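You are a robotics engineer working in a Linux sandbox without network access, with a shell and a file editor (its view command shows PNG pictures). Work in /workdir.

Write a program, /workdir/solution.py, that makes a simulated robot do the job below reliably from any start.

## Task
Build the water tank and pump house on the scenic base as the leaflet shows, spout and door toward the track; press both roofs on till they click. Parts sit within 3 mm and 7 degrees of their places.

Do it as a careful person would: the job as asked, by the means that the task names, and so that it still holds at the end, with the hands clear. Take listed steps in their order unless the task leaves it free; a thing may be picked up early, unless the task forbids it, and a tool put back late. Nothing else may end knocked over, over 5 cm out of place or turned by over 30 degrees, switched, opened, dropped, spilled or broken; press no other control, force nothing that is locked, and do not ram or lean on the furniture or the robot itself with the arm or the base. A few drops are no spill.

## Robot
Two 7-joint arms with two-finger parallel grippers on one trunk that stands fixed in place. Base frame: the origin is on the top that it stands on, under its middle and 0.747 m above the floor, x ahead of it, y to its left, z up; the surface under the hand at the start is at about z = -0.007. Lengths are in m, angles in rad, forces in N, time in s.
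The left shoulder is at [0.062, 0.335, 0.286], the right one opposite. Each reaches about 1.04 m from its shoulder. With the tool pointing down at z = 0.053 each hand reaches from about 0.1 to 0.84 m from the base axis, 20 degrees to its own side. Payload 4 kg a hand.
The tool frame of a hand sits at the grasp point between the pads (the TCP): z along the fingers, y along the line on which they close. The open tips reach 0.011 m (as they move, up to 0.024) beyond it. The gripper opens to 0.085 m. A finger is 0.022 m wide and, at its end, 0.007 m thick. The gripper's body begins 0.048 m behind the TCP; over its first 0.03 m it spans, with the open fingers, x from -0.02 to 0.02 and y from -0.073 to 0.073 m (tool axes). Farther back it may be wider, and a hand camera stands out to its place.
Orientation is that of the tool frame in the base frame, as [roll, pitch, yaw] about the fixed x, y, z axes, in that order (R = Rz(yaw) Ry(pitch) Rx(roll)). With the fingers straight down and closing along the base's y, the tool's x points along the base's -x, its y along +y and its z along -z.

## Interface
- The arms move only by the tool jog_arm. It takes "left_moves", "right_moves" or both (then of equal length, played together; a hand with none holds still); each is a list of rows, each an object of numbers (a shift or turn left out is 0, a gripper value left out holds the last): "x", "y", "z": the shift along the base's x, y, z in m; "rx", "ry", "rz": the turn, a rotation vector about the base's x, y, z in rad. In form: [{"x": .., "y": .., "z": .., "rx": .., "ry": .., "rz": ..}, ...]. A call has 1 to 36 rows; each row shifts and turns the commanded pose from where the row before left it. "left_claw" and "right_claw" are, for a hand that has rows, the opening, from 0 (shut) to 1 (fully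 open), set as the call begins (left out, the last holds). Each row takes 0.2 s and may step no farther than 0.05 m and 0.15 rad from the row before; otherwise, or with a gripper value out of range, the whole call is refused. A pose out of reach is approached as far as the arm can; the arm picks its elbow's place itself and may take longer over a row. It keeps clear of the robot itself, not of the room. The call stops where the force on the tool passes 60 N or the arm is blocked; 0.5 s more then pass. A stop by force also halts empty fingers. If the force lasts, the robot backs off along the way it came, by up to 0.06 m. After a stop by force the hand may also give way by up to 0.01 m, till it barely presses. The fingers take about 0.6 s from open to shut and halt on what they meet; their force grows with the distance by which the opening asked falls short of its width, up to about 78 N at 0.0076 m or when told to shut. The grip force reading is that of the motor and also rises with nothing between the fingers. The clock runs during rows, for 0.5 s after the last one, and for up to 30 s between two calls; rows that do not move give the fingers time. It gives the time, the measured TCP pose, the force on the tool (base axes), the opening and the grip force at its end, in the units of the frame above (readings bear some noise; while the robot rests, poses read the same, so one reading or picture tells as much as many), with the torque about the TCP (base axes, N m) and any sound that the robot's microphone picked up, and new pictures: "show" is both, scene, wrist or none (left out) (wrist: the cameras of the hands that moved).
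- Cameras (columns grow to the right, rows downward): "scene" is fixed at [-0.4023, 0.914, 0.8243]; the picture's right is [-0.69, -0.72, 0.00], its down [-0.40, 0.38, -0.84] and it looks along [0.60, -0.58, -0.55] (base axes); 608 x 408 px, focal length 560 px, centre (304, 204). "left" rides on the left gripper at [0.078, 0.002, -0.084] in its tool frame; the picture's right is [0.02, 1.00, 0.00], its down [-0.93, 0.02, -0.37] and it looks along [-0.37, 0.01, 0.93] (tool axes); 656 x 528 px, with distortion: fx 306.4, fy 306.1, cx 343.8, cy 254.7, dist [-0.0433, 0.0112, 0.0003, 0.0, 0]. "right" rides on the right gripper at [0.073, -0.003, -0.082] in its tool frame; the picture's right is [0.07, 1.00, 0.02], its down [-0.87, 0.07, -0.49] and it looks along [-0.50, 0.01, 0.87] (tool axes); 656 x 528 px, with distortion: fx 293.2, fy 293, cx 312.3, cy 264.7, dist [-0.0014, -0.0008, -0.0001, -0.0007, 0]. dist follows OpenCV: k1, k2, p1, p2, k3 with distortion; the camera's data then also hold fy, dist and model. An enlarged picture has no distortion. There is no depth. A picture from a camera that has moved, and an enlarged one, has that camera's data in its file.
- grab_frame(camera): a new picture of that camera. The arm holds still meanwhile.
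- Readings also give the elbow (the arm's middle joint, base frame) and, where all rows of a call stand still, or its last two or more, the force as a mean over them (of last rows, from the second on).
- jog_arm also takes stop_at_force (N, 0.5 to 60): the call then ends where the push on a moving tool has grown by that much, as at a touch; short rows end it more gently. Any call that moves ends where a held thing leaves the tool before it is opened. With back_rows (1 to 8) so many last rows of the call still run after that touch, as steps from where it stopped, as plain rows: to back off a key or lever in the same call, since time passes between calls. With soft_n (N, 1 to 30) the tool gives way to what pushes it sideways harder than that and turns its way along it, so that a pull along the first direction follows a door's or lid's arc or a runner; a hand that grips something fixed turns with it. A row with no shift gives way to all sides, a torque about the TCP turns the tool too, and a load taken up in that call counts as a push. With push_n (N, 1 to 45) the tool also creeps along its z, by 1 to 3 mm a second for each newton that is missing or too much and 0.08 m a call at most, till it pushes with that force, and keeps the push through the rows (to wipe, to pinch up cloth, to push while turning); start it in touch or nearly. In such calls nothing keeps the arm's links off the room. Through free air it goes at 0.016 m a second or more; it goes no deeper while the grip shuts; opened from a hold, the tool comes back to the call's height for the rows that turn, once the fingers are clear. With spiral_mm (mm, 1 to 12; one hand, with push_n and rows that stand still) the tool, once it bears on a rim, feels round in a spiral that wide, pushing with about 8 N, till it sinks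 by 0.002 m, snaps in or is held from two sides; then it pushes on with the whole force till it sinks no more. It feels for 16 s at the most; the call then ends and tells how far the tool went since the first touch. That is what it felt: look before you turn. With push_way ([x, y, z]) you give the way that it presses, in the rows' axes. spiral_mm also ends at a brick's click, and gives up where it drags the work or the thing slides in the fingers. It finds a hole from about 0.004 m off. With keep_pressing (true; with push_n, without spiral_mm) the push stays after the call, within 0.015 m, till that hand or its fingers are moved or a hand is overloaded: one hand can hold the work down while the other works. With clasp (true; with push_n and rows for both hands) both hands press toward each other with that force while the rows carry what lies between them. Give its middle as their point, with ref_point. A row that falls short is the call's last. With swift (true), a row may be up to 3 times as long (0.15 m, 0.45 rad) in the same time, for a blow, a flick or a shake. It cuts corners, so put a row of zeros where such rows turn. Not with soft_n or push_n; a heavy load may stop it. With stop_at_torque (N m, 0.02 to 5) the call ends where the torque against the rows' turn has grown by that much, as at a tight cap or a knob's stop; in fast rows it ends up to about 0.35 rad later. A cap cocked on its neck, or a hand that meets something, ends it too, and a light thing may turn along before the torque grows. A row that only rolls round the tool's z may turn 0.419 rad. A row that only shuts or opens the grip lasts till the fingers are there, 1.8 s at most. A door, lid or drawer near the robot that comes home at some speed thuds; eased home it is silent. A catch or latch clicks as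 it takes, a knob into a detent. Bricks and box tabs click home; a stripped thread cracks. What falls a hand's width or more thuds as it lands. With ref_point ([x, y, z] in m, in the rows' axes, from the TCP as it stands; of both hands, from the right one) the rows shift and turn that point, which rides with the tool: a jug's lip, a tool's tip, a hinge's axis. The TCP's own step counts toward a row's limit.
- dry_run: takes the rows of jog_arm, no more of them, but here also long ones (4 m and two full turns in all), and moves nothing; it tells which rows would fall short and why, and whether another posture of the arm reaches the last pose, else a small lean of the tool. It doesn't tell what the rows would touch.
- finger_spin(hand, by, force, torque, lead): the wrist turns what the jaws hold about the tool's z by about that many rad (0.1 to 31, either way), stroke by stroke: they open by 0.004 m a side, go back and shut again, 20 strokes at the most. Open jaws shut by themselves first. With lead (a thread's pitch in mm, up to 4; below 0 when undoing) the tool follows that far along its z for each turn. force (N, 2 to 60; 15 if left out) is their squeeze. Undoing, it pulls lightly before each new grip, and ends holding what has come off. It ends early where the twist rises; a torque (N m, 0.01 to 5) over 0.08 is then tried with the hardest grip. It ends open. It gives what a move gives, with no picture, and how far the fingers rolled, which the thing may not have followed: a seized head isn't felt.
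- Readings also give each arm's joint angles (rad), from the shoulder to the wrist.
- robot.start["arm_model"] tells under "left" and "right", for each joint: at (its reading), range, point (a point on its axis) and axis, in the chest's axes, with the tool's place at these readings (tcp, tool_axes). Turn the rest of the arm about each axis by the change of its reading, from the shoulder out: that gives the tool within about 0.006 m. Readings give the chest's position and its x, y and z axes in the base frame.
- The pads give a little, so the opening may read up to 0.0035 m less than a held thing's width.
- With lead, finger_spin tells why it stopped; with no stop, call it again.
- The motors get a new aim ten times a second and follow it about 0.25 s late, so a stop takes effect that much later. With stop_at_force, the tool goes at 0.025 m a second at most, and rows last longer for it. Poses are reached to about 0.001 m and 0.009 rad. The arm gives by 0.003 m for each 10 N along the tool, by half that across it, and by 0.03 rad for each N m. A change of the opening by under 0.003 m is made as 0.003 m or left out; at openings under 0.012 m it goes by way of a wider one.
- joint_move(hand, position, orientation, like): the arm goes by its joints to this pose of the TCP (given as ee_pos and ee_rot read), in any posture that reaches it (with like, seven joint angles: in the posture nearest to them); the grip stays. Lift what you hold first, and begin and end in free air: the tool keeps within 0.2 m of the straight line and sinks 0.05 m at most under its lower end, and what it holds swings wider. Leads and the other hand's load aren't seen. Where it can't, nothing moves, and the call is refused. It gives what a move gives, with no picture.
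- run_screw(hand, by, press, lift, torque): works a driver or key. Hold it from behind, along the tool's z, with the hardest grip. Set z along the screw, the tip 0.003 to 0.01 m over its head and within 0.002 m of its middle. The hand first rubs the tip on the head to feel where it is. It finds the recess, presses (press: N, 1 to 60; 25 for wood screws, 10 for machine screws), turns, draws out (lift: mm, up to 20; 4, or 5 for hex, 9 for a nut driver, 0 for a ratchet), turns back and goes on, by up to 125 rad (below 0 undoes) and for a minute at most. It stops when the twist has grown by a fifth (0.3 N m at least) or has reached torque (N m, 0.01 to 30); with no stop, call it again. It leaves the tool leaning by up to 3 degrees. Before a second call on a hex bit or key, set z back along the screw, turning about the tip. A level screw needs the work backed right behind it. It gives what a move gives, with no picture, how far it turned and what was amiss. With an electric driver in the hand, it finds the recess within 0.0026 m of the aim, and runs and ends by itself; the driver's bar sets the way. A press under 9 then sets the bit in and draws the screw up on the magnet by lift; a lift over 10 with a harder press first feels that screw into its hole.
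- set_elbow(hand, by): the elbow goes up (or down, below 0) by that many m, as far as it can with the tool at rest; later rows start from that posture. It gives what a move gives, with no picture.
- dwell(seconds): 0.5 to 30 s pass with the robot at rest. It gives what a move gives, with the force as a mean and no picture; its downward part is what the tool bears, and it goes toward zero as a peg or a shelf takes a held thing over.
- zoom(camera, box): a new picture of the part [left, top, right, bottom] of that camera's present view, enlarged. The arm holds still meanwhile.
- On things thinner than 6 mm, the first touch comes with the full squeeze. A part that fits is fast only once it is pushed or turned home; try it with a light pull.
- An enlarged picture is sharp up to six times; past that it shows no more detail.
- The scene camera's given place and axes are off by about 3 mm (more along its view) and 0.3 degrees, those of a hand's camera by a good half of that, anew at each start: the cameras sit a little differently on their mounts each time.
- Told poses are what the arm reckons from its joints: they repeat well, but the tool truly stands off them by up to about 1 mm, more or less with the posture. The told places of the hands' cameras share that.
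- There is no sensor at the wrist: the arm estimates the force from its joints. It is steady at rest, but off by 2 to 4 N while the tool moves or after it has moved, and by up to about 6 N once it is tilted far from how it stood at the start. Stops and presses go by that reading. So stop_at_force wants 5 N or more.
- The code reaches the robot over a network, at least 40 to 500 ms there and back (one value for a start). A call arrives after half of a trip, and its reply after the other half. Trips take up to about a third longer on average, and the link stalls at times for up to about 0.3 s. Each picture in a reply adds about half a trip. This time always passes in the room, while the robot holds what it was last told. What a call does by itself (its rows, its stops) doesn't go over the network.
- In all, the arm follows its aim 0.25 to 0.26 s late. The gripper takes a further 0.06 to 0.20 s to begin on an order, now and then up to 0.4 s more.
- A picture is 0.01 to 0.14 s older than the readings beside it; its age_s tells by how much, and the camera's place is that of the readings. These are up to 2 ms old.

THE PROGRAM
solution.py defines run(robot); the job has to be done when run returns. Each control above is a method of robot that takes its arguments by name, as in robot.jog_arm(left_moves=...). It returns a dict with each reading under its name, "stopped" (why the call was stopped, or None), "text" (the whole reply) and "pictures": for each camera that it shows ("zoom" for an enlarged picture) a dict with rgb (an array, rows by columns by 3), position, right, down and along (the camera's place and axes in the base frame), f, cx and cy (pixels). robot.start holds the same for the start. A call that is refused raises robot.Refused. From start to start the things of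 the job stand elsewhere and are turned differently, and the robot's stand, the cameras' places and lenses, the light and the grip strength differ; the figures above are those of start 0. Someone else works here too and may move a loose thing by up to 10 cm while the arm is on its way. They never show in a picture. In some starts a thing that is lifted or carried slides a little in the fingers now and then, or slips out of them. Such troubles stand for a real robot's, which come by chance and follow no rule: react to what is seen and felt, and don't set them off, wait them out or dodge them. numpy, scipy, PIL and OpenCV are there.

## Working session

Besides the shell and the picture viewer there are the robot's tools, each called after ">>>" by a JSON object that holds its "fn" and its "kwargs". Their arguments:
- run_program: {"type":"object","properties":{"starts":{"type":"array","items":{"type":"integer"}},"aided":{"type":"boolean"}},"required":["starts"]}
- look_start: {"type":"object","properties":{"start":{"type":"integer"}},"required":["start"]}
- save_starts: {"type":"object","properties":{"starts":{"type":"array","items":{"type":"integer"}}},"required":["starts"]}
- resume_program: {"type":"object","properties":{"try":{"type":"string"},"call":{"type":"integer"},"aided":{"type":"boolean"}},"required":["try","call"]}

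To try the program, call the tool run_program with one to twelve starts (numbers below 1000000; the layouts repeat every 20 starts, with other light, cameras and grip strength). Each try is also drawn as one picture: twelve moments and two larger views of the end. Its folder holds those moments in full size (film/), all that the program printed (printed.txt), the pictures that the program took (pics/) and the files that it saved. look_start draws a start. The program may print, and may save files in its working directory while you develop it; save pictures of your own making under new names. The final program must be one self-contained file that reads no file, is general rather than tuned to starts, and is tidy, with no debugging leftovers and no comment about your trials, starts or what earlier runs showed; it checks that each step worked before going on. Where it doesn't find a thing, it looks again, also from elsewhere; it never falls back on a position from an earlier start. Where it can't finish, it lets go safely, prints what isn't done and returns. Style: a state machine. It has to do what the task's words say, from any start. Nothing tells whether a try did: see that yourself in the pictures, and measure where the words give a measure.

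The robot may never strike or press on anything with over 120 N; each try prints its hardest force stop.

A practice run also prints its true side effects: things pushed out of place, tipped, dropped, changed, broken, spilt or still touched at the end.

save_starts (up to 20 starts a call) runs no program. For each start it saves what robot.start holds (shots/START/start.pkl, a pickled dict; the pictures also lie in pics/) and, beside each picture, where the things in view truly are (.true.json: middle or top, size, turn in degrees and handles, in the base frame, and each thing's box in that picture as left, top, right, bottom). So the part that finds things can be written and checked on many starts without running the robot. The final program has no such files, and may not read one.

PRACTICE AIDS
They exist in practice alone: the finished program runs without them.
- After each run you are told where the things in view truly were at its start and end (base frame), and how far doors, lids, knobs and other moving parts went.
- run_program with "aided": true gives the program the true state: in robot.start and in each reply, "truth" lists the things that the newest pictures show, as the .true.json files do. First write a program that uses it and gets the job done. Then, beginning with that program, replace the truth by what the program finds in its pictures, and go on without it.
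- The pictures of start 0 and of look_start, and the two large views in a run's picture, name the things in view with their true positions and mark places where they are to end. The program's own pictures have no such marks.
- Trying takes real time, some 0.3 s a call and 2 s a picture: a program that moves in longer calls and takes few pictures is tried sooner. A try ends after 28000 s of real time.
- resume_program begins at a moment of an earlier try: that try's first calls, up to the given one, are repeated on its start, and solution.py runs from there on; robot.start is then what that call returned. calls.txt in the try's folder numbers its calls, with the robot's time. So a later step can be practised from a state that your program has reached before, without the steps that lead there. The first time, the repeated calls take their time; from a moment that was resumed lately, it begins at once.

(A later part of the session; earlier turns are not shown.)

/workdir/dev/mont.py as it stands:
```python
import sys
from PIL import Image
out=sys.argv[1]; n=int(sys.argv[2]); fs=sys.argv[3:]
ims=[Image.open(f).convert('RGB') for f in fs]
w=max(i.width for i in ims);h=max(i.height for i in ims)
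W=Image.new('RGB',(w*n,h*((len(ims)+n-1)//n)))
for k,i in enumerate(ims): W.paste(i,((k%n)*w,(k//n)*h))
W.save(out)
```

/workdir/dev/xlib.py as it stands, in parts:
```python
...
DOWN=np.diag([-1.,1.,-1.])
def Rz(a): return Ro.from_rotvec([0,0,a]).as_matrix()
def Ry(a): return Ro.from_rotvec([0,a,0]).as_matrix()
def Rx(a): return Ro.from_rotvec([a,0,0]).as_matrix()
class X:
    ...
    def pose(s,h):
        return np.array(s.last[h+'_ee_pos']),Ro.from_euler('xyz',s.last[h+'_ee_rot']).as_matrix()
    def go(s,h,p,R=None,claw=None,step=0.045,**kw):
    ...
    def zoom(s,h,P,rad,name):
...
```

View /workdir/pics/m.png

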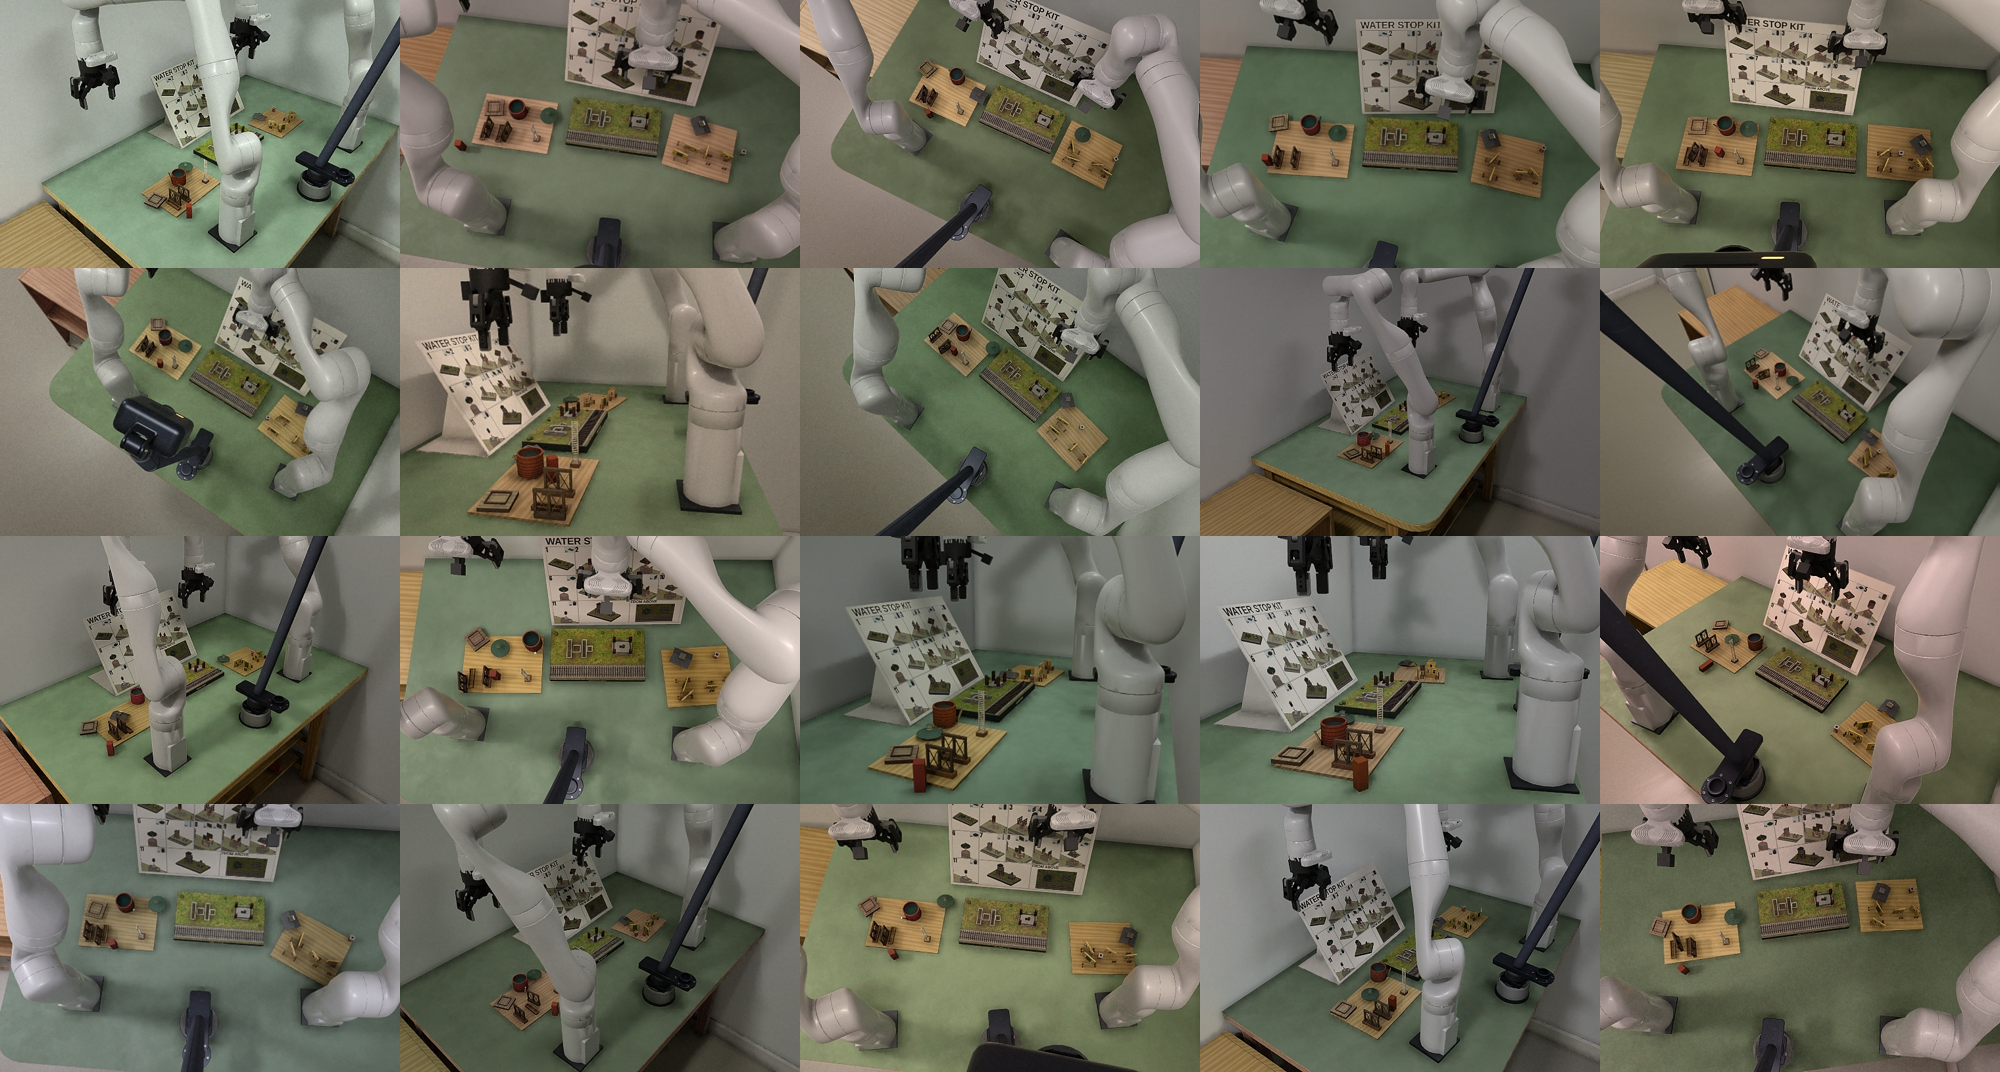

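```bash
cd /workdir; cat >> dev/xlib.py <<'E'
    def jm(s,h,p,R):
        q=ik(h,np.array(p),R)
        t0=s.last['t']
        try:
            s.last=s.r.joint_move(hand=h,position=[float(v) for v in p],orientation=[float(v) for v in Ro.from_matrix(R).as_euler('xyz')],like=[float(v) for v in q])
        except s.r.Refused as e:
            print('REFUSED',h,p,q,e); return False
        t,R1=s.pose(h)
        print('jm',h,np.array(p),'err',((t-p)*1e3).round(1),Ro.from_matrix(R1@R.T).as_rotvec().round(3),s.last['stopped'],'q',q.round(2),'dq',(s.last[h+'_joint angles']-q).round(2),'dt %.1f'%(s.last['t']-t0))
        return True
    def grip(s,h,w):
        s.last=s.r.jog_arm(**{h+'_moves':[{}],h+'_claw':float(w/0.085)})
        print('grip',w,s.last[h+'_width'],s.last[h+'_grasp_force'],s.last[h+'_force'])
def ik(h,p,R):
    sg=1 if h=='left' else -1
    L1,L2,L3=0.4208,0.3144,0.3095
    w=p-L3*R[:,2]-[0.06,0.33*sg,0.2858]
    q4=np.arccos(np.clip((w@w-L1**2-L2**2)/(2*L1*L2),-1,1))
    a1=np.arctan2(w[1],w[0]); q2=np.arctan2(np.hypot(w[0],w[1]),w[2])-np.arctan2(L2*np.sin(q4),L1+L2*np.cos(q4))
    M=(Rz(a1)@Ry(q2+q4)).T@R@Rz(np.pi)
    a5,q6,a7=Ro.from_matrix(M).as_euler('ZYZ')
    if abs(a5)>2.2: a5,q6,a7=a5-np.sign(a5)*np.pi,-q6,a7-np.sign(a7)*np.pi
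    return np.array([-sg*a1,q2,0,q4,sg*a5,q6,sg*a7])
E
cat dev/xlib.py > solution.py; cat >> solution.py <<'E'
def run(robot):
    x=X(robot)
    T={t['name']:t for t in robot.start['truth']}
    def tip(w): return 0.011+np.sqrt(0.05715**2-(w/2-0.0049)**2)-0.0435
    def best(h,p,yaw):
        return min([Rz(yaw)@DOWN,Rz(yaw+np.pi)@DOWN],key=lambda R:abs(ik(h,np.array(p),R)[6]))
    for h,o,sg,jobs in (('left','right',1,[('hand',0,0,0),('tank platform',0,0.059,0.010),('water tank',np.pi/2,0.053,0.02),('grey gabled roof',0,0.018,0.006),('white model ladder',0,0.012,0.02),('timber frame',np.pi/2,0.006,0.012),('red pipe casing',0,0.018,0.015)]),
                        ('right','left',-1,[('round green roof',0,0.014,0.009),('door wall',0,0.004,0.012),('brick chimney',0,0.013,0.01)])):
        x.jm(h,[0.36,0.3*sg,0.25],best(h,[0.36,0.3*sg,0.25],1.5))
        x.jm(o,[0.38,-0.05*sg,0.2],Rz(sg*np.pi/2)@Ry(-1.65)@DOWN)
        print(x.last['text'])
        P=np.array([0.38,0.11*sg,0.29])
        for name,dy,w,depth in jobs:
            tag=name.replace(' ','_')
            if name=='hand':
                for k,yaw in enumerate((np.pi,np.pi/2*sg)):
                    x.jm(h,P+[0,0.12*sg,-0.03],Rz(yaw)@DOWN)
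                    for j,w in enumerate((0.085,0.05,0.012)):
                        x.grip(h,w); x.last=robot.dwell(seconds=0.5)
                        for nm,dz,rad in (('a',0.02,0.055),('b',0.1,0.14)):
                            z=x.zoom(o,x.pose(h)[0]+[0,0,dz],rad,f'hand{k}{j}{nm}');z['other']=x.pose(h);pickle.dump(z,open(f'hand{k}{j}{nm}.pkl','wb'))
                continue
            t=T[name]; c=np.array(t['centre']); yaw=np.radians(t['yaw'])
            if name=='water tank': c+=Rz(yaw)@[0,0.009,0]
            c[2]=t['foot_top_z'][1]-depth+tip(w)
            R=best(h,c,yaw+dy)
            x.jm(h,c+[0,0,0.12],R); x.grip(h,w+0.016)
            x.go(h,c,R,step=0.02); x.grip(h,max(0,w-0.005))
            x.go(h,c+[0,0,0.12],R,step=0.02)
            x.zoom(h,c+[0,0,0.09],0.045,f'{tag}_own')
            for k,(yy,tl) in enumerate(((np.pi,0),(np.pi/2*sg,0),(np.pi*0.75*sg,0.6),(np.pi*0.75*sg,1.2))):
                Rr=Rx(-tl*sg)@Rz(yy)@DOWN
                if not x.jm(h,P,Rr): continue
                x.last=robot.dwell(seconds=0.5)
                z=x.zoom(o,P+Rr[:,2]*(c[2]-t['centre'][2]),max(t['size'])*0.6,f'{tag}_{k}');z['other']=x.pose(h);z['grasp']=(c,R,t);pickle.dump(z,open(f'{tag}_{k}.pkl','wb'))
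            x.jm(h,c+[0,0,0.12],R); x.go(h,c,R,step=0.02); x.grip(h,w+0.016); x.go(h,c+[0,0,0.12],R,step=0.03)
    print(x.last['text'])
E
```

```text
(no output)
```

>>> {"fn": "run_program", "kwargs": {"starts": [6], "aided": true}}

```text
start 6: the program ran to its end; ended at 472 s after 228 calls; force stops 0; side effects: none; picture: runs/005_start6/film.png
truly, at the start (base frame, m): scenic base middle [0.385, 0.024, 0.023], turned -94.0 degrees; red pipe casing middle [0.356, 0.321, 0.026], turned 124.0 degrees; timber frame middle [0.329, 0.441, 0.027], turned 88.0 degrees; timber frame middle [0.333, 0.368, 0.027], turned 86.0 degrees; tank platform middle [0.431, 0.408, 0.007], turned 4.0 degrees; water tank middle [0.418, 0.295, 0.025], turned 76.0 degrees; white model ladder middle [0.325, 0.25, 0.051], turned -94.0 degrees; door wall middle [0.316, -0.195, 0.018], turned 72.0 degrees; two-window wall middle [0.372, -0.206, 0.018], turned 61.0 degrees; end wall middle [0.301, -0.293, 0.018], turned -125.0 degrees; end wall middle [0.305, -0.332, 0.018], turned 50.0 degrees; brick chimney middle [0.378, -0.283, 0.012], turned 176.0 degrees; round green roof middle [0.442, -0.257, 0.016], turned 21.0 degrees; grey gabled roof middle [0.438, 0.221, 0.013], turned 69.0 degrees; water stop leaflet middle [0.614, 0.004, 0.127], turned -94.0 degrees; water tank parts board middle [0.376, 0.326, 0.002], turned -94.0 degrees
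truly, at the end (base frame, m): scenic base middle [0.385, 0.024, 0.023], turned -94.0 degrees; red pipe casing middle [0.356, 0.321, 0.026], turned 124.0 degrees; timber frame middle [0.329, 0.441, 0.027], turned 88.0 degrees; timber frame middle [0.333, 0.368, 0.027], turned 86.0 degrees; tank platform middle [0.431, 0.408, 0.007], turned 4.0 degrees; water tank middle [0.416, 0.296, 0.025], turned 75.0 degrees; white model ladder middle [0.325, 0.25, 0.051], turned -94.0 degrees; door wall middle [0.315, -0.195, 0.018], turned 72.0 degrees; two-window wall middle [0.372, -0.206, 0.018], turned 61.0 degrees; end wall middle [0.301, -0.293, 0.018], turned -124.0 degrees; end wall middle [0.305, -0.332, 0.018], turned 51.0 degrees; brick chimney middle [0.378, -0.283, 0.012], turned 176.0 degrees; round green roof middle [0.441, -0.258, 0.016], turned 21.0 degrees; grey gabled roof middle [0.437, 0.221, 0.013], turned 69.0 degrees; pump house parts board middle [0.36, -0.261, 0.005], turned -108.0 degrees; water stop leaflet middle [0.614, 0.004, 0.127], turned -94.0 degrees
 array([ 0.9988, -0.0105,  0.0484]), 'down': array([-0.0388,  0.4379,  0.8982]), 'along': array([-0.0306, -0.8989,  0.437 ]), 'f': 4762.0, 'cx': 76.4, 'cy': -139.7, 'age_s': 0.032, 'rgb': (527, 656, 3)}
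jm right [ 0.38 -0.11  0.29] err [ 0.1 -0.3 -0.4] [ 0.002 -0.    -0.002] None q [ 0.14  0.12  0.    1.97 -0.69  1.07  1.  ] dq [ 0.01 -0.    0.02  0.   -0.01  0.    0.01] dt 3.6
brick_chimney_2 [331.8746 283.8353 375.7704 319.1661] {'position': array([0.3752, 0.1261, 0.1225]), 'right': array([ 0.9988, -0.0104,  0.0483]), 'down': array([-0.0388,  0.4379,  0.8982]), 'along': array([-0.0305, -0.8989,  0.437 ]), 'f': 4762.0, 'cx': 61.6, 'cy': -352.5, 'age_s': 0.022, 'rgb': (527, 656, 3)}
jm right [ 0.38 -0.11  0.29] err [ 0.   0.3 -0.2] [ 0.003  0.004 -0.004] None q [-0.21  0.41  0.    2.2  -1.2   1.36  1.82] dq [-0.01  0.   -0.01  0.   -0.   -0.    0.  ] dt 4.0
brick_chimney_3 [332.7579 304.0579 377.2532 339.8712] {'position': array([0.3752, 0.1261, 0.1225]), 'right': array([ 0.9988, -0.0104,  0.0484]), 'down': array([-0.0388,  0.4379,  0.8982]), 'along': array([-0.0306, -0.8989,  0.437 ]), 'f': 4762.0, 'cx': 46.9, 'cy': -645.2, 'age_s': 0.042, 'rgb': (527, 656, 3)}
jm right [ 0.378  -0.283   0.1586] err [-0.3 -0.1 -0. ] [-0.002 -0.002 -0.002] None q [ 0.15  0.25  0.    2.13 -0.    0.77 -0.22] dq [ 0.02 -0.    0.02  0.   -0.01 -0.    0.01] dt 8.4
go right [ 0.378  -0.283   0.0386] err [ 0.2    -0.3    -0.0276] [ 0.0003 -0.002  -0.0002] None [0.3, -0.2, 2.0] [0.154, 0.546, 0.014, 2.264, -0.021, 0.328, -0.194]
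grip 0.028999999999999998 0.0292 0.1 [0.3, -0.3, 2.1]
go right [ 0.378  -0.283   0.1586] err [-0.2     0.2     0.4724] [-0.0016  0.0001 -0.0022] None [1.6, 0.1, -1.5] [0.164, 0.246, 0.024, 2.126, -0.007, 0.771, -0.206]
t: 472.3
left_ee_pos: [0.3799, 0.05, 0.1995]
left_ee_rot: [0.011, 1.492, -1.565]
left_force: [1.3, 0.1, -0.5]
left_moment: [-0.01, -0.21, -0.04]
left_width: 0.0345
left_grasp_force: 0.1
left_joint angles: [-0.105, 1.075, -0.016, 2.22, -1.461, 1.62, 0.152]
left_elbow: [0.428, 0.3739, 0.4861]
right_ee_pos: [0.3778, -0.2828, 0.1591]
right_ee_rot: [3.14, 0.0, -0.072]
right_force: [1.6, 0.1, -1.5]
right_moment: [-0.13, 0.39, 0.07]
right_width: 0.0292
right_grasp_force: 0.1
right_joint angles: [0.164, 0.246, 0.024, 2.126, -0.007, 0.771, -0.206]
right_elbow: [0.1621, -0.3189, 0.6941]
right joints allow a turn about the tool's z of: [4.363, -4.712]
chest position: [0.0001, -0.0, 0.286]
chest axes: [[1.0, 0.0, 0.0], [0.0, 1.0, 0.0], [0.0, 0.0, 1.0]]
```

```bash
cd /workdir; R=runs/005_start6; grep -E '^(REF|grip)' $R/printed.txt | cut -c1-250 | head -40; grep ^jm $R/printed.txt | cut -c1-200| head -12;  python3 dev/mont.py pics/m.png 3 $R/tank_platform_{own,0,3}.png $R/water_tank_{own,1,3}.png $R/grey_gabled_roof_{0,1,3}.png;  python3 dev/mont.py pics/m2.png 3 $R/round_green_roof_{own,0}.png $R/white_model_ladder_2.png $R/timber_frame_{0,2}.png $R/red_pipe_casing_2.png $R/door_wall_{own,2}.png $R/brick_chimney_2.png
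```

```text
grip 0.085 0.0851 0.0 [0.5, -0.5, 0.2]
grip 0.05 0.0504 0.0 [0.5, -0.7, 0.3]
grip 0.012 0.0124 0.1 [0.4, -0.7, 0.4]
grip 0.085 0.0851 0.0 [1.2, -0.9, -1.3]
grip 0.05 0.0499 0.1 [1.3, -0.8, -1.3]
grip 0.012 0.012 0.1 [1.3, -0.8, -1.4]
grip 0.075 0.0752 0.2 [1.2, -2.1, -1.1]
grip 0.054 0.0591 19.9 [-0.4, -1.1, -1.0]
grip 0.075 0.0757 0.0 [1.1, -1.1, -1.3]
grip 0.069 0.0697 0.0 [0.5, -1.8, -2.0]
grip 0.048 0.0529 19.5 [0.5, -0.1, -1.9]
grip 0.069 0.0692 0.1 [0.9, -0.4, -1.3]
grip 0.034 0.034 0.0 [0.6, 0.0, -2.3]
grip 0.012999999999999998 0.0173 17.6 [0.5, -0.9, 0.1]
REFUSED left [0.438  0.221  0.1655] [ 0.2807  0.3724  0.      1.8993  0.      0.8699 -1.485 ] it found no way there; nothing moved
grip 0.034 0.0336 0.1 [0.5, 0.3, -1.6]
grip 0.028 0.0276 0.0 [1.2, -0.2, -2.4]
grip 0.007 0.0131 17.8 [1.4, 0.6, 1.0]
grip 0.028 0.0283 0.1 [2.3, -1.6, -1.5]
grip 0.022 0.0223 0.1 [1.1, -1.2, -1.2]
grip 0.001 0.0053 23.1 [0.1, -0.7, -2.0]
grip 0.022 0.0221 0.1 [0.7, -1.8, -2.3]
grip 0.034 0.034 0.0 [-0.1, -1.8, -0.6]
grip 0.012999999999999998 0.0184 19.6 [-0.6, -2.2, -3.0]
grip 0.034 0.0345 0.0 [-0.4, -1.3, -1.1]
grip 0.03 0.0299 0.1 [1.2, -0.4, -0.5]
grip 0.009000000000000001 0.014 17.0 [1.9, 0.3, 1.6]
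grip 0.03 0.0299 0.1 [1.6, -0.2, 0.9]
grip 0.02 0.02 0.0 [2.4, -0.4, -0.6]
grip 0 0.0044 22.0 [2.4, 0.8, 1.6]
grip 0.02 0.02 0.0 [1.6, 0.0, 1.9]
grip 0.028999999999999998 0.0288 0.0 [0.9, 1.0, 0.0]
grip 0.008 0.0131 17.8 [1.1, -0.1, 0.7]
grip 0.028999999999999998 0.0292 0.1 [0.3, -0.3, 2.1]
jm left [0.36 0.3  0.25] err [-0.5 -0.2 -0.1] [ 0.     0.004 -0.002] None q [0.1  0.06 0.   2.   0.   1.09 1.54] dq [-0.06  0.   -0.06 -0.    0.    0.    0.  ] dt 3.9
jm right [ 0.38 -0.05  0.2 ] err [ 0.2 -0.3 -0.1] [-0.004  0.     0.004] None q [-0.09  1.07  0.    2.22 -1.47  1.64  0.16] dq [-0.   -0.    0.   -0.    0.01 -0.   -0.01] dt 7.5
jm left [0.38 0.23 0.26] err [ 0.3  0.1 -0.2] [ 0.001 -0.     0.   ] None q [ 0.3   0.12  0.    1.89  0.    1.13 -0.3 ] dq [-0.04  0.   -0.04 -0.    0.   -0.   -0.  ] dt 6.4
jm left [0.38 0.23 0.26] err [ 0.3 -0.2 -0.2] [-0.     0.002  0.002] None q [ 0.3   0.12  0.    1.89 -0.    1.13  1.27] dq [-0.03  0.   -0.03 -0.    0.    0.   -0.  ] dt 6.7
jm left [0.431  0.408  0.1421] err [-0.4  0.4  0.1] [-0.002 -0.003  0.002] None q [-0.21  0.39  0.    1.98  0.    0.78  0.14] dq [ 0.01 -0.    0.02  0.01 -0.02 -0.    0.02] dt 5.3
jm left [0.38 0.11 0.29] err [-0.4 -0.3  0.5] [ 0.001 -0.003  0.   ] None q [ 0.6   0.21  0.    1.67  0.    1.26 -0.6 ] dq [-0.03 -0.   -0.04  0.    0.01 -0.   -0.01] dt 3.8
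jm left [0.38 0.11 0.29] err [-0.2  0.2 -0.4] [ 0.     0.001 -0.001] None q [0.6  0.21 0.   1.67 0.   1.26 0.97] dq [-0.03  0.   -0.03  0.    0.01 -0.   -0.  ] dt 6.1
jm left [0.38 0.11 0.29] err [ 0.1  0.  -0.1] [-0.001 -0.001 -0.003] None q [ 0.14  0.12  0.    1.97 -0.69  1.07  1.  ] dq [ 0.02 -0.    0.02  0.   -0.    0.    0.01] dt 3.6
jm left [0.38 0.11 0.29] err [ 0.1  0.4 -0.2] [-0.002 -0.001  0.005] None q [-0.21  0.41  0.    2.2  -1.2   1.36  1.82] dq [-0.01  0.   -0.01  0.    0.   -0.    0.  ] dt 4.0
jm left [0.431  0.408  0.1421] err [-0.1  0.3 -0.3] [-0.    -0.     0.002] None q [-0.21  0.39  0.    1.98  0.    0.78  0.14] dq [ 0.02 -0.    0.03  0.   -0.02 -0.    0.02] dt 7.3
jm left [0.4093 0.2972 0.1694] err [-0.3  0.   0.1] [0.002 0.002 0.005] None q [0.09 0.28 0.   2.02 0.   0.84 0.15] dq [-0.01 -0.   -0.01  0.    0.    0.   -0.01] dt 1.8
jm left [0.38 0.11 0.29] err [0.3 0.  0.3] [-0.001 -0.002 -0.   ] None q [ 0.6   0.21  0.    1.67  0.    1.26 -0.6 ] dq [-0.05  0.   -0.06 -0.    0.01 -0.   -0.01] dt 3.7
```

View /workdir/pics/m.png

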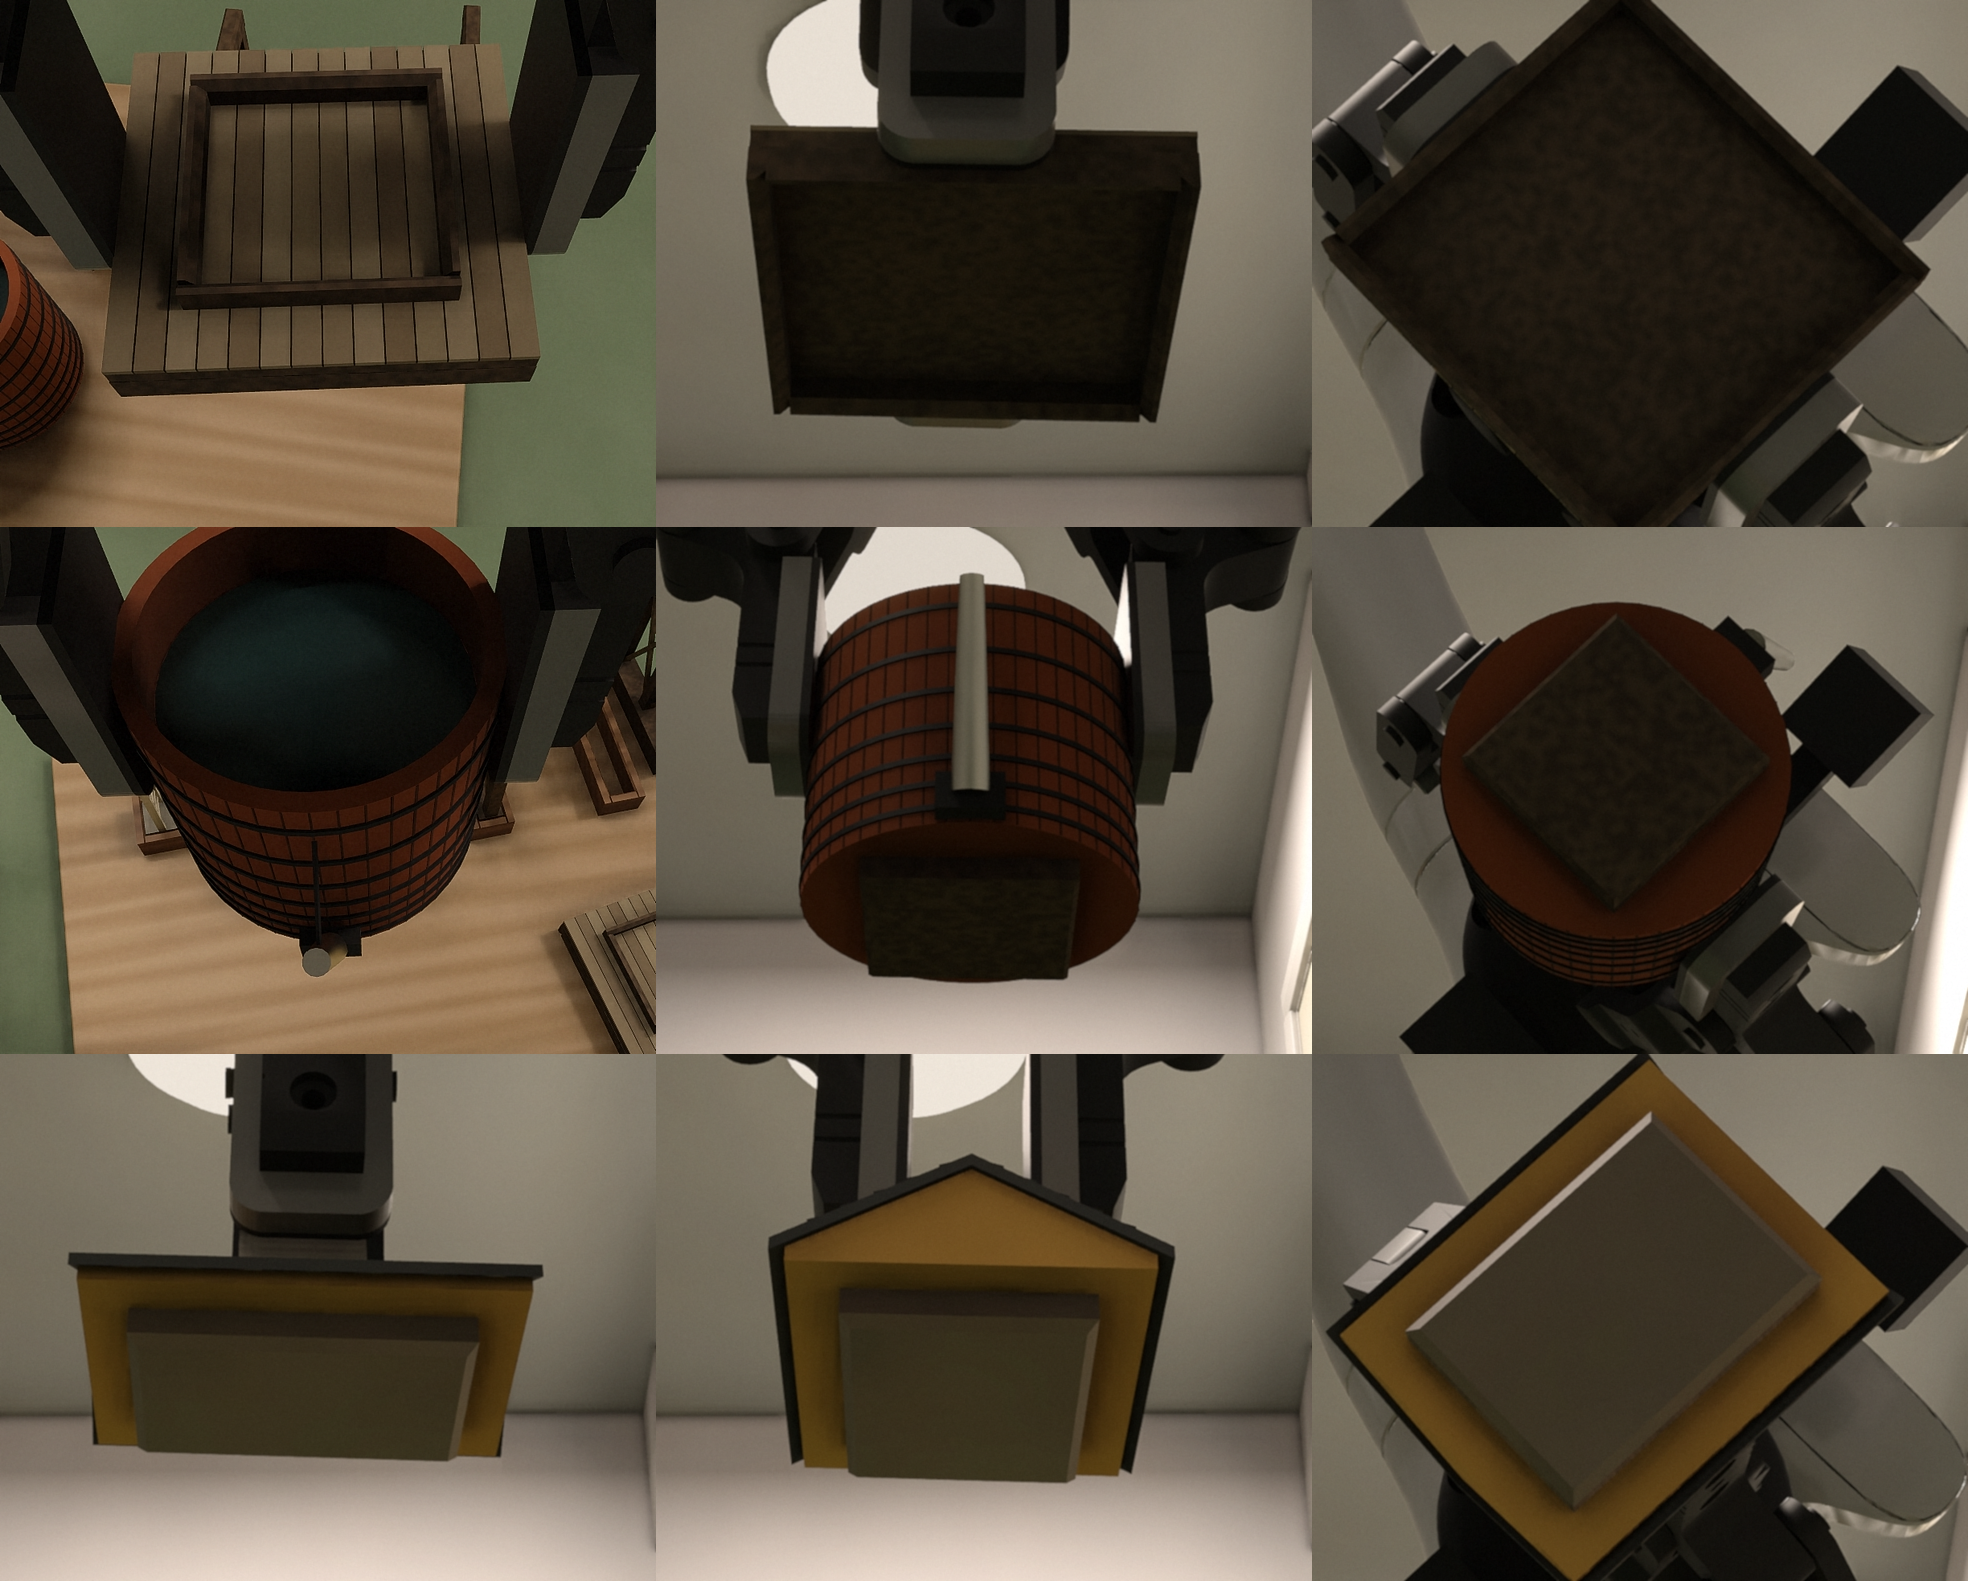

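View /workdir/pics/m2.png

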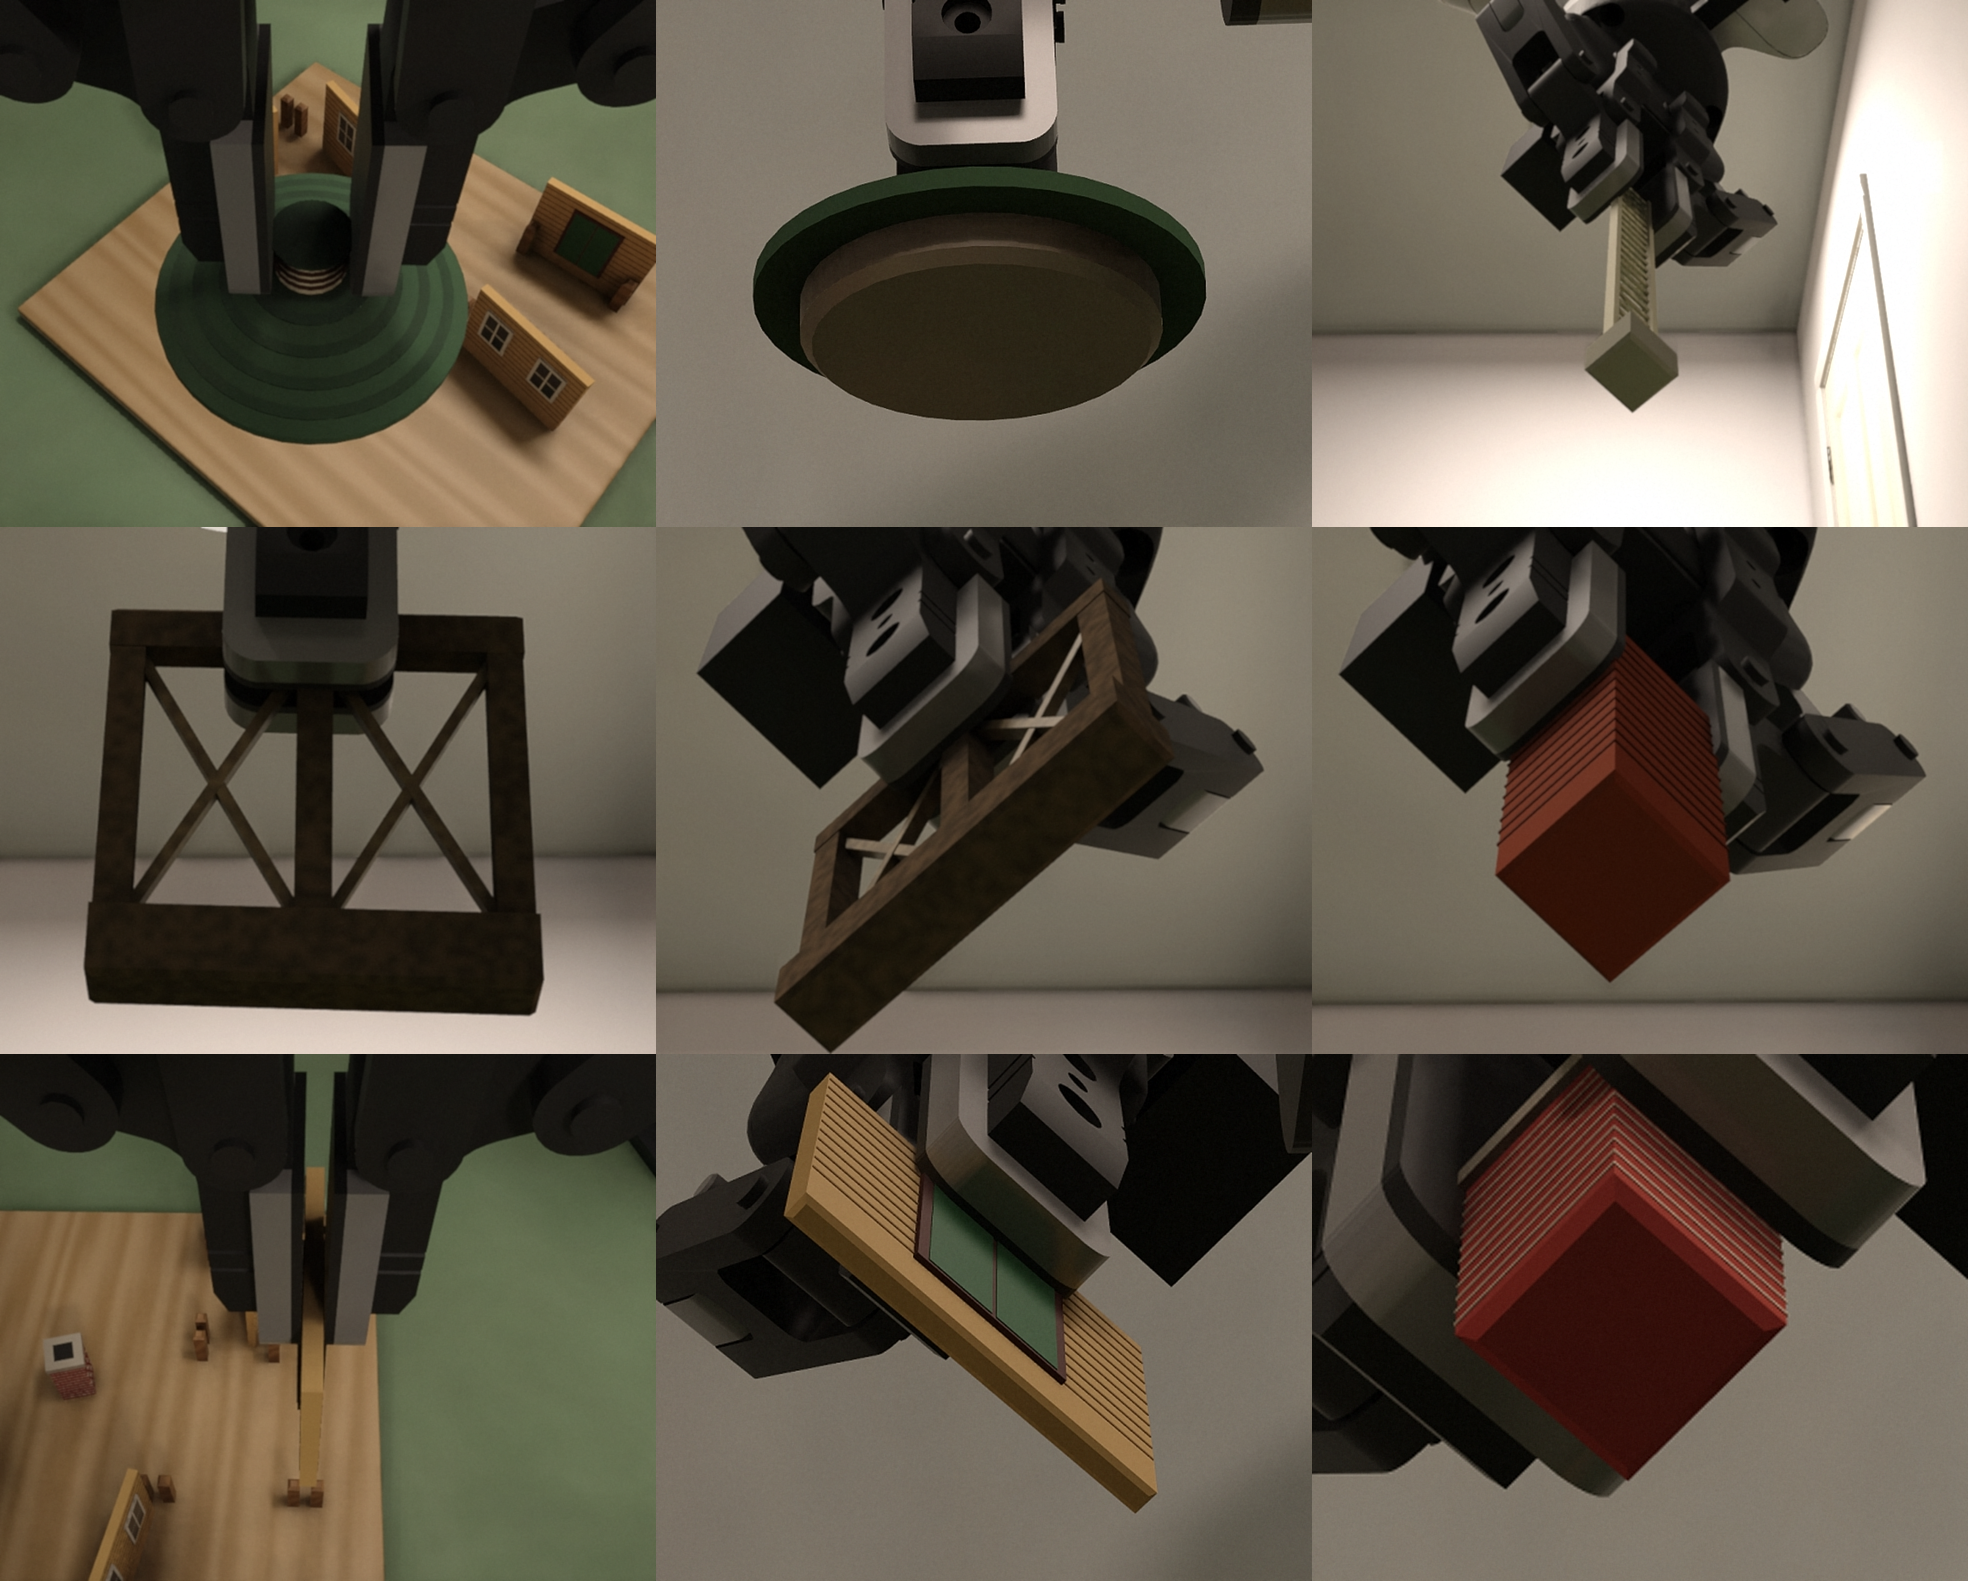

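```bash
cd /workdir; cat > dev/ortho.py <<'E'
import numpy as np, pickle, cv2
from scipy.spatial.transform import Rotation as Ro
def L(f): return pickle.load(open(f,'rb'))
def TT(p,yaw):
    T=np.eye(4);T[:3,:3]=Ro.from_euler('z',yaw,degrees=True).as_matrix();T[:3,3]=p;return T
def ortho(z,T,s,axis,val,ur,vr,ppm=10,step=5,gam=0.7):
    u=np.arange(ur[0]*ppm,ur[1]*ppm)/ppm; v=np.arange(vr[1]*ppm,vr[0]*ppm,-1)/ppm
    U,V=np.meshgrid(u,v); W=np.full_like(U,val)
    P={'z':(U,V,W),'y':(U,W,V),'x':(W,U,V)}[axis]
    P=np.stack(P,-1)*1e-3*s@T[:3,:3].T+T[:3,3]-z['position']
    d=P@z['along']; mx=z['cx']+z['f']*(P@z['right'])/d-0.5; my=z['cy']+z['f']*(P@z['down'])/d-0.5
    im=cv2.remap(z['rgb'][...,::-1].copy(),mx.astype('f4'),my.astype('f4'),cv2.INTER_CUBIC)
    im=(255*(im/255.)**gam).astype('u1')
    o=im.copy()
    for a in range(int(np.ceil(ur[0]/step))*step,ur[1],step):
        x=int((a-ur[0])*ppm); cv2.line(o,(x,0),(x,9999),(255,255,0),1); 
    for a in range(int(np.ceil(vr[0]/step))*step,vr[1],step):
        y=int((vr[1]-a)*ppm); cv2.line(o,(0,y),(9999,y),(255,255,0),1)
    im=cv2.addWeighted(im,.7,o,.3,0)
    for a in range(int(np.ceil(ur[0]/step))*step,ur[1],step): cv2.putText(im,str(a),(int((a-ur[0])*ppm)+1,12),0,.4,(0,0,255),1)
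    for a in range(int(np.ceil(vr[0]/step))*step,vr[1],step): cv2.putText(im,str(a),(1,int((vr[1]-a)*ppm)-2),0,.4,(0,0,255),1)
    return im
def sheet(ims,n,f='/workdir/pics/m.png'):
    h=max(i.shape[0] for i in ims);w=max(i.shape[1] for i in ims)
    W=np.zeros((h*((len(ims)+n-1)//n),w*n,3),'u1')
    for k,i in enumerate(ims): W[k//n*h:k//n*h+i.shape[0],k%n*w:k%n*w+i.shape[1]]=i
    cv2.imwrite(f,W)
E
cd dev; python3 - <<'E'
from ortho import *
R='../runs/004_start0/'
s=.927; T=TT([.367,.012,-.007+.020*s],-85)
ims=[ortho(L(R+'house0.pkl'),T,s,'z',35,(38,106),(-2,56),9.5),ortho(L(R+'house0.pkl'),T,s,'z',5,(38,106),(-2,56),9.5),ortho(L(R+'tower0.pkl'),T,s,'z',5,(-95,-8),(-15,55),7.4),
ortho(L(R+'house2.pkl'),T,s,'y',5,(38,106),(-5,45),9.5),ortho(L(R+'tower2.pkl'),T,s,'y',-12,(-95,-8),(-15,25),7.4),ortho(L(R+'base5.pkl'),T,s,'z',0,(-150,150),(-100,100),2.15,20)]
sheet(ims,3)
R='../runs/005_start6/'
ims=[]
for n,ax,ur,vr,ppm,st in (('hand02b','y',(-70,130),(-260,30),2.6,20),('hand10b','x',(-100,100),(-260,30),2.6,20),('hand12b','x',(-100,100),(-260,30),2.6,20),('hand10a','x',(-10,75),(-75,30),7,5),('hand11a','x',(-10,75),(-75,30),7,5),('hand12a','x',(-10,75),(-75,30),7,5)):
    z=L(R+n+'.pkl');T=np.eye(4);T[:3,3],T[:3,:3]=z['other']
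    c=T[:3,:3].T@(z['position']-T[:3,3]);print(c)
    ims.append(ortho(z,T,1,ax,0 if n[-1]=='b' else np.sign(c[0])*11,ur,vr,ppm,st,.5))
sheet(ims,3,'../pics/m2.png')
E
```

```text
[-0.0033      0.35348374  0.14119053]
[0.3530935  0.00370923 0.14130609]
[0.3529935  0.00370921 0.14120609]
[0.3530935  0.00370923 0.14130609]
[0.3530935  0.00370923 0.14130609]
[0.3530935  0.00370939 0.14120609]
```

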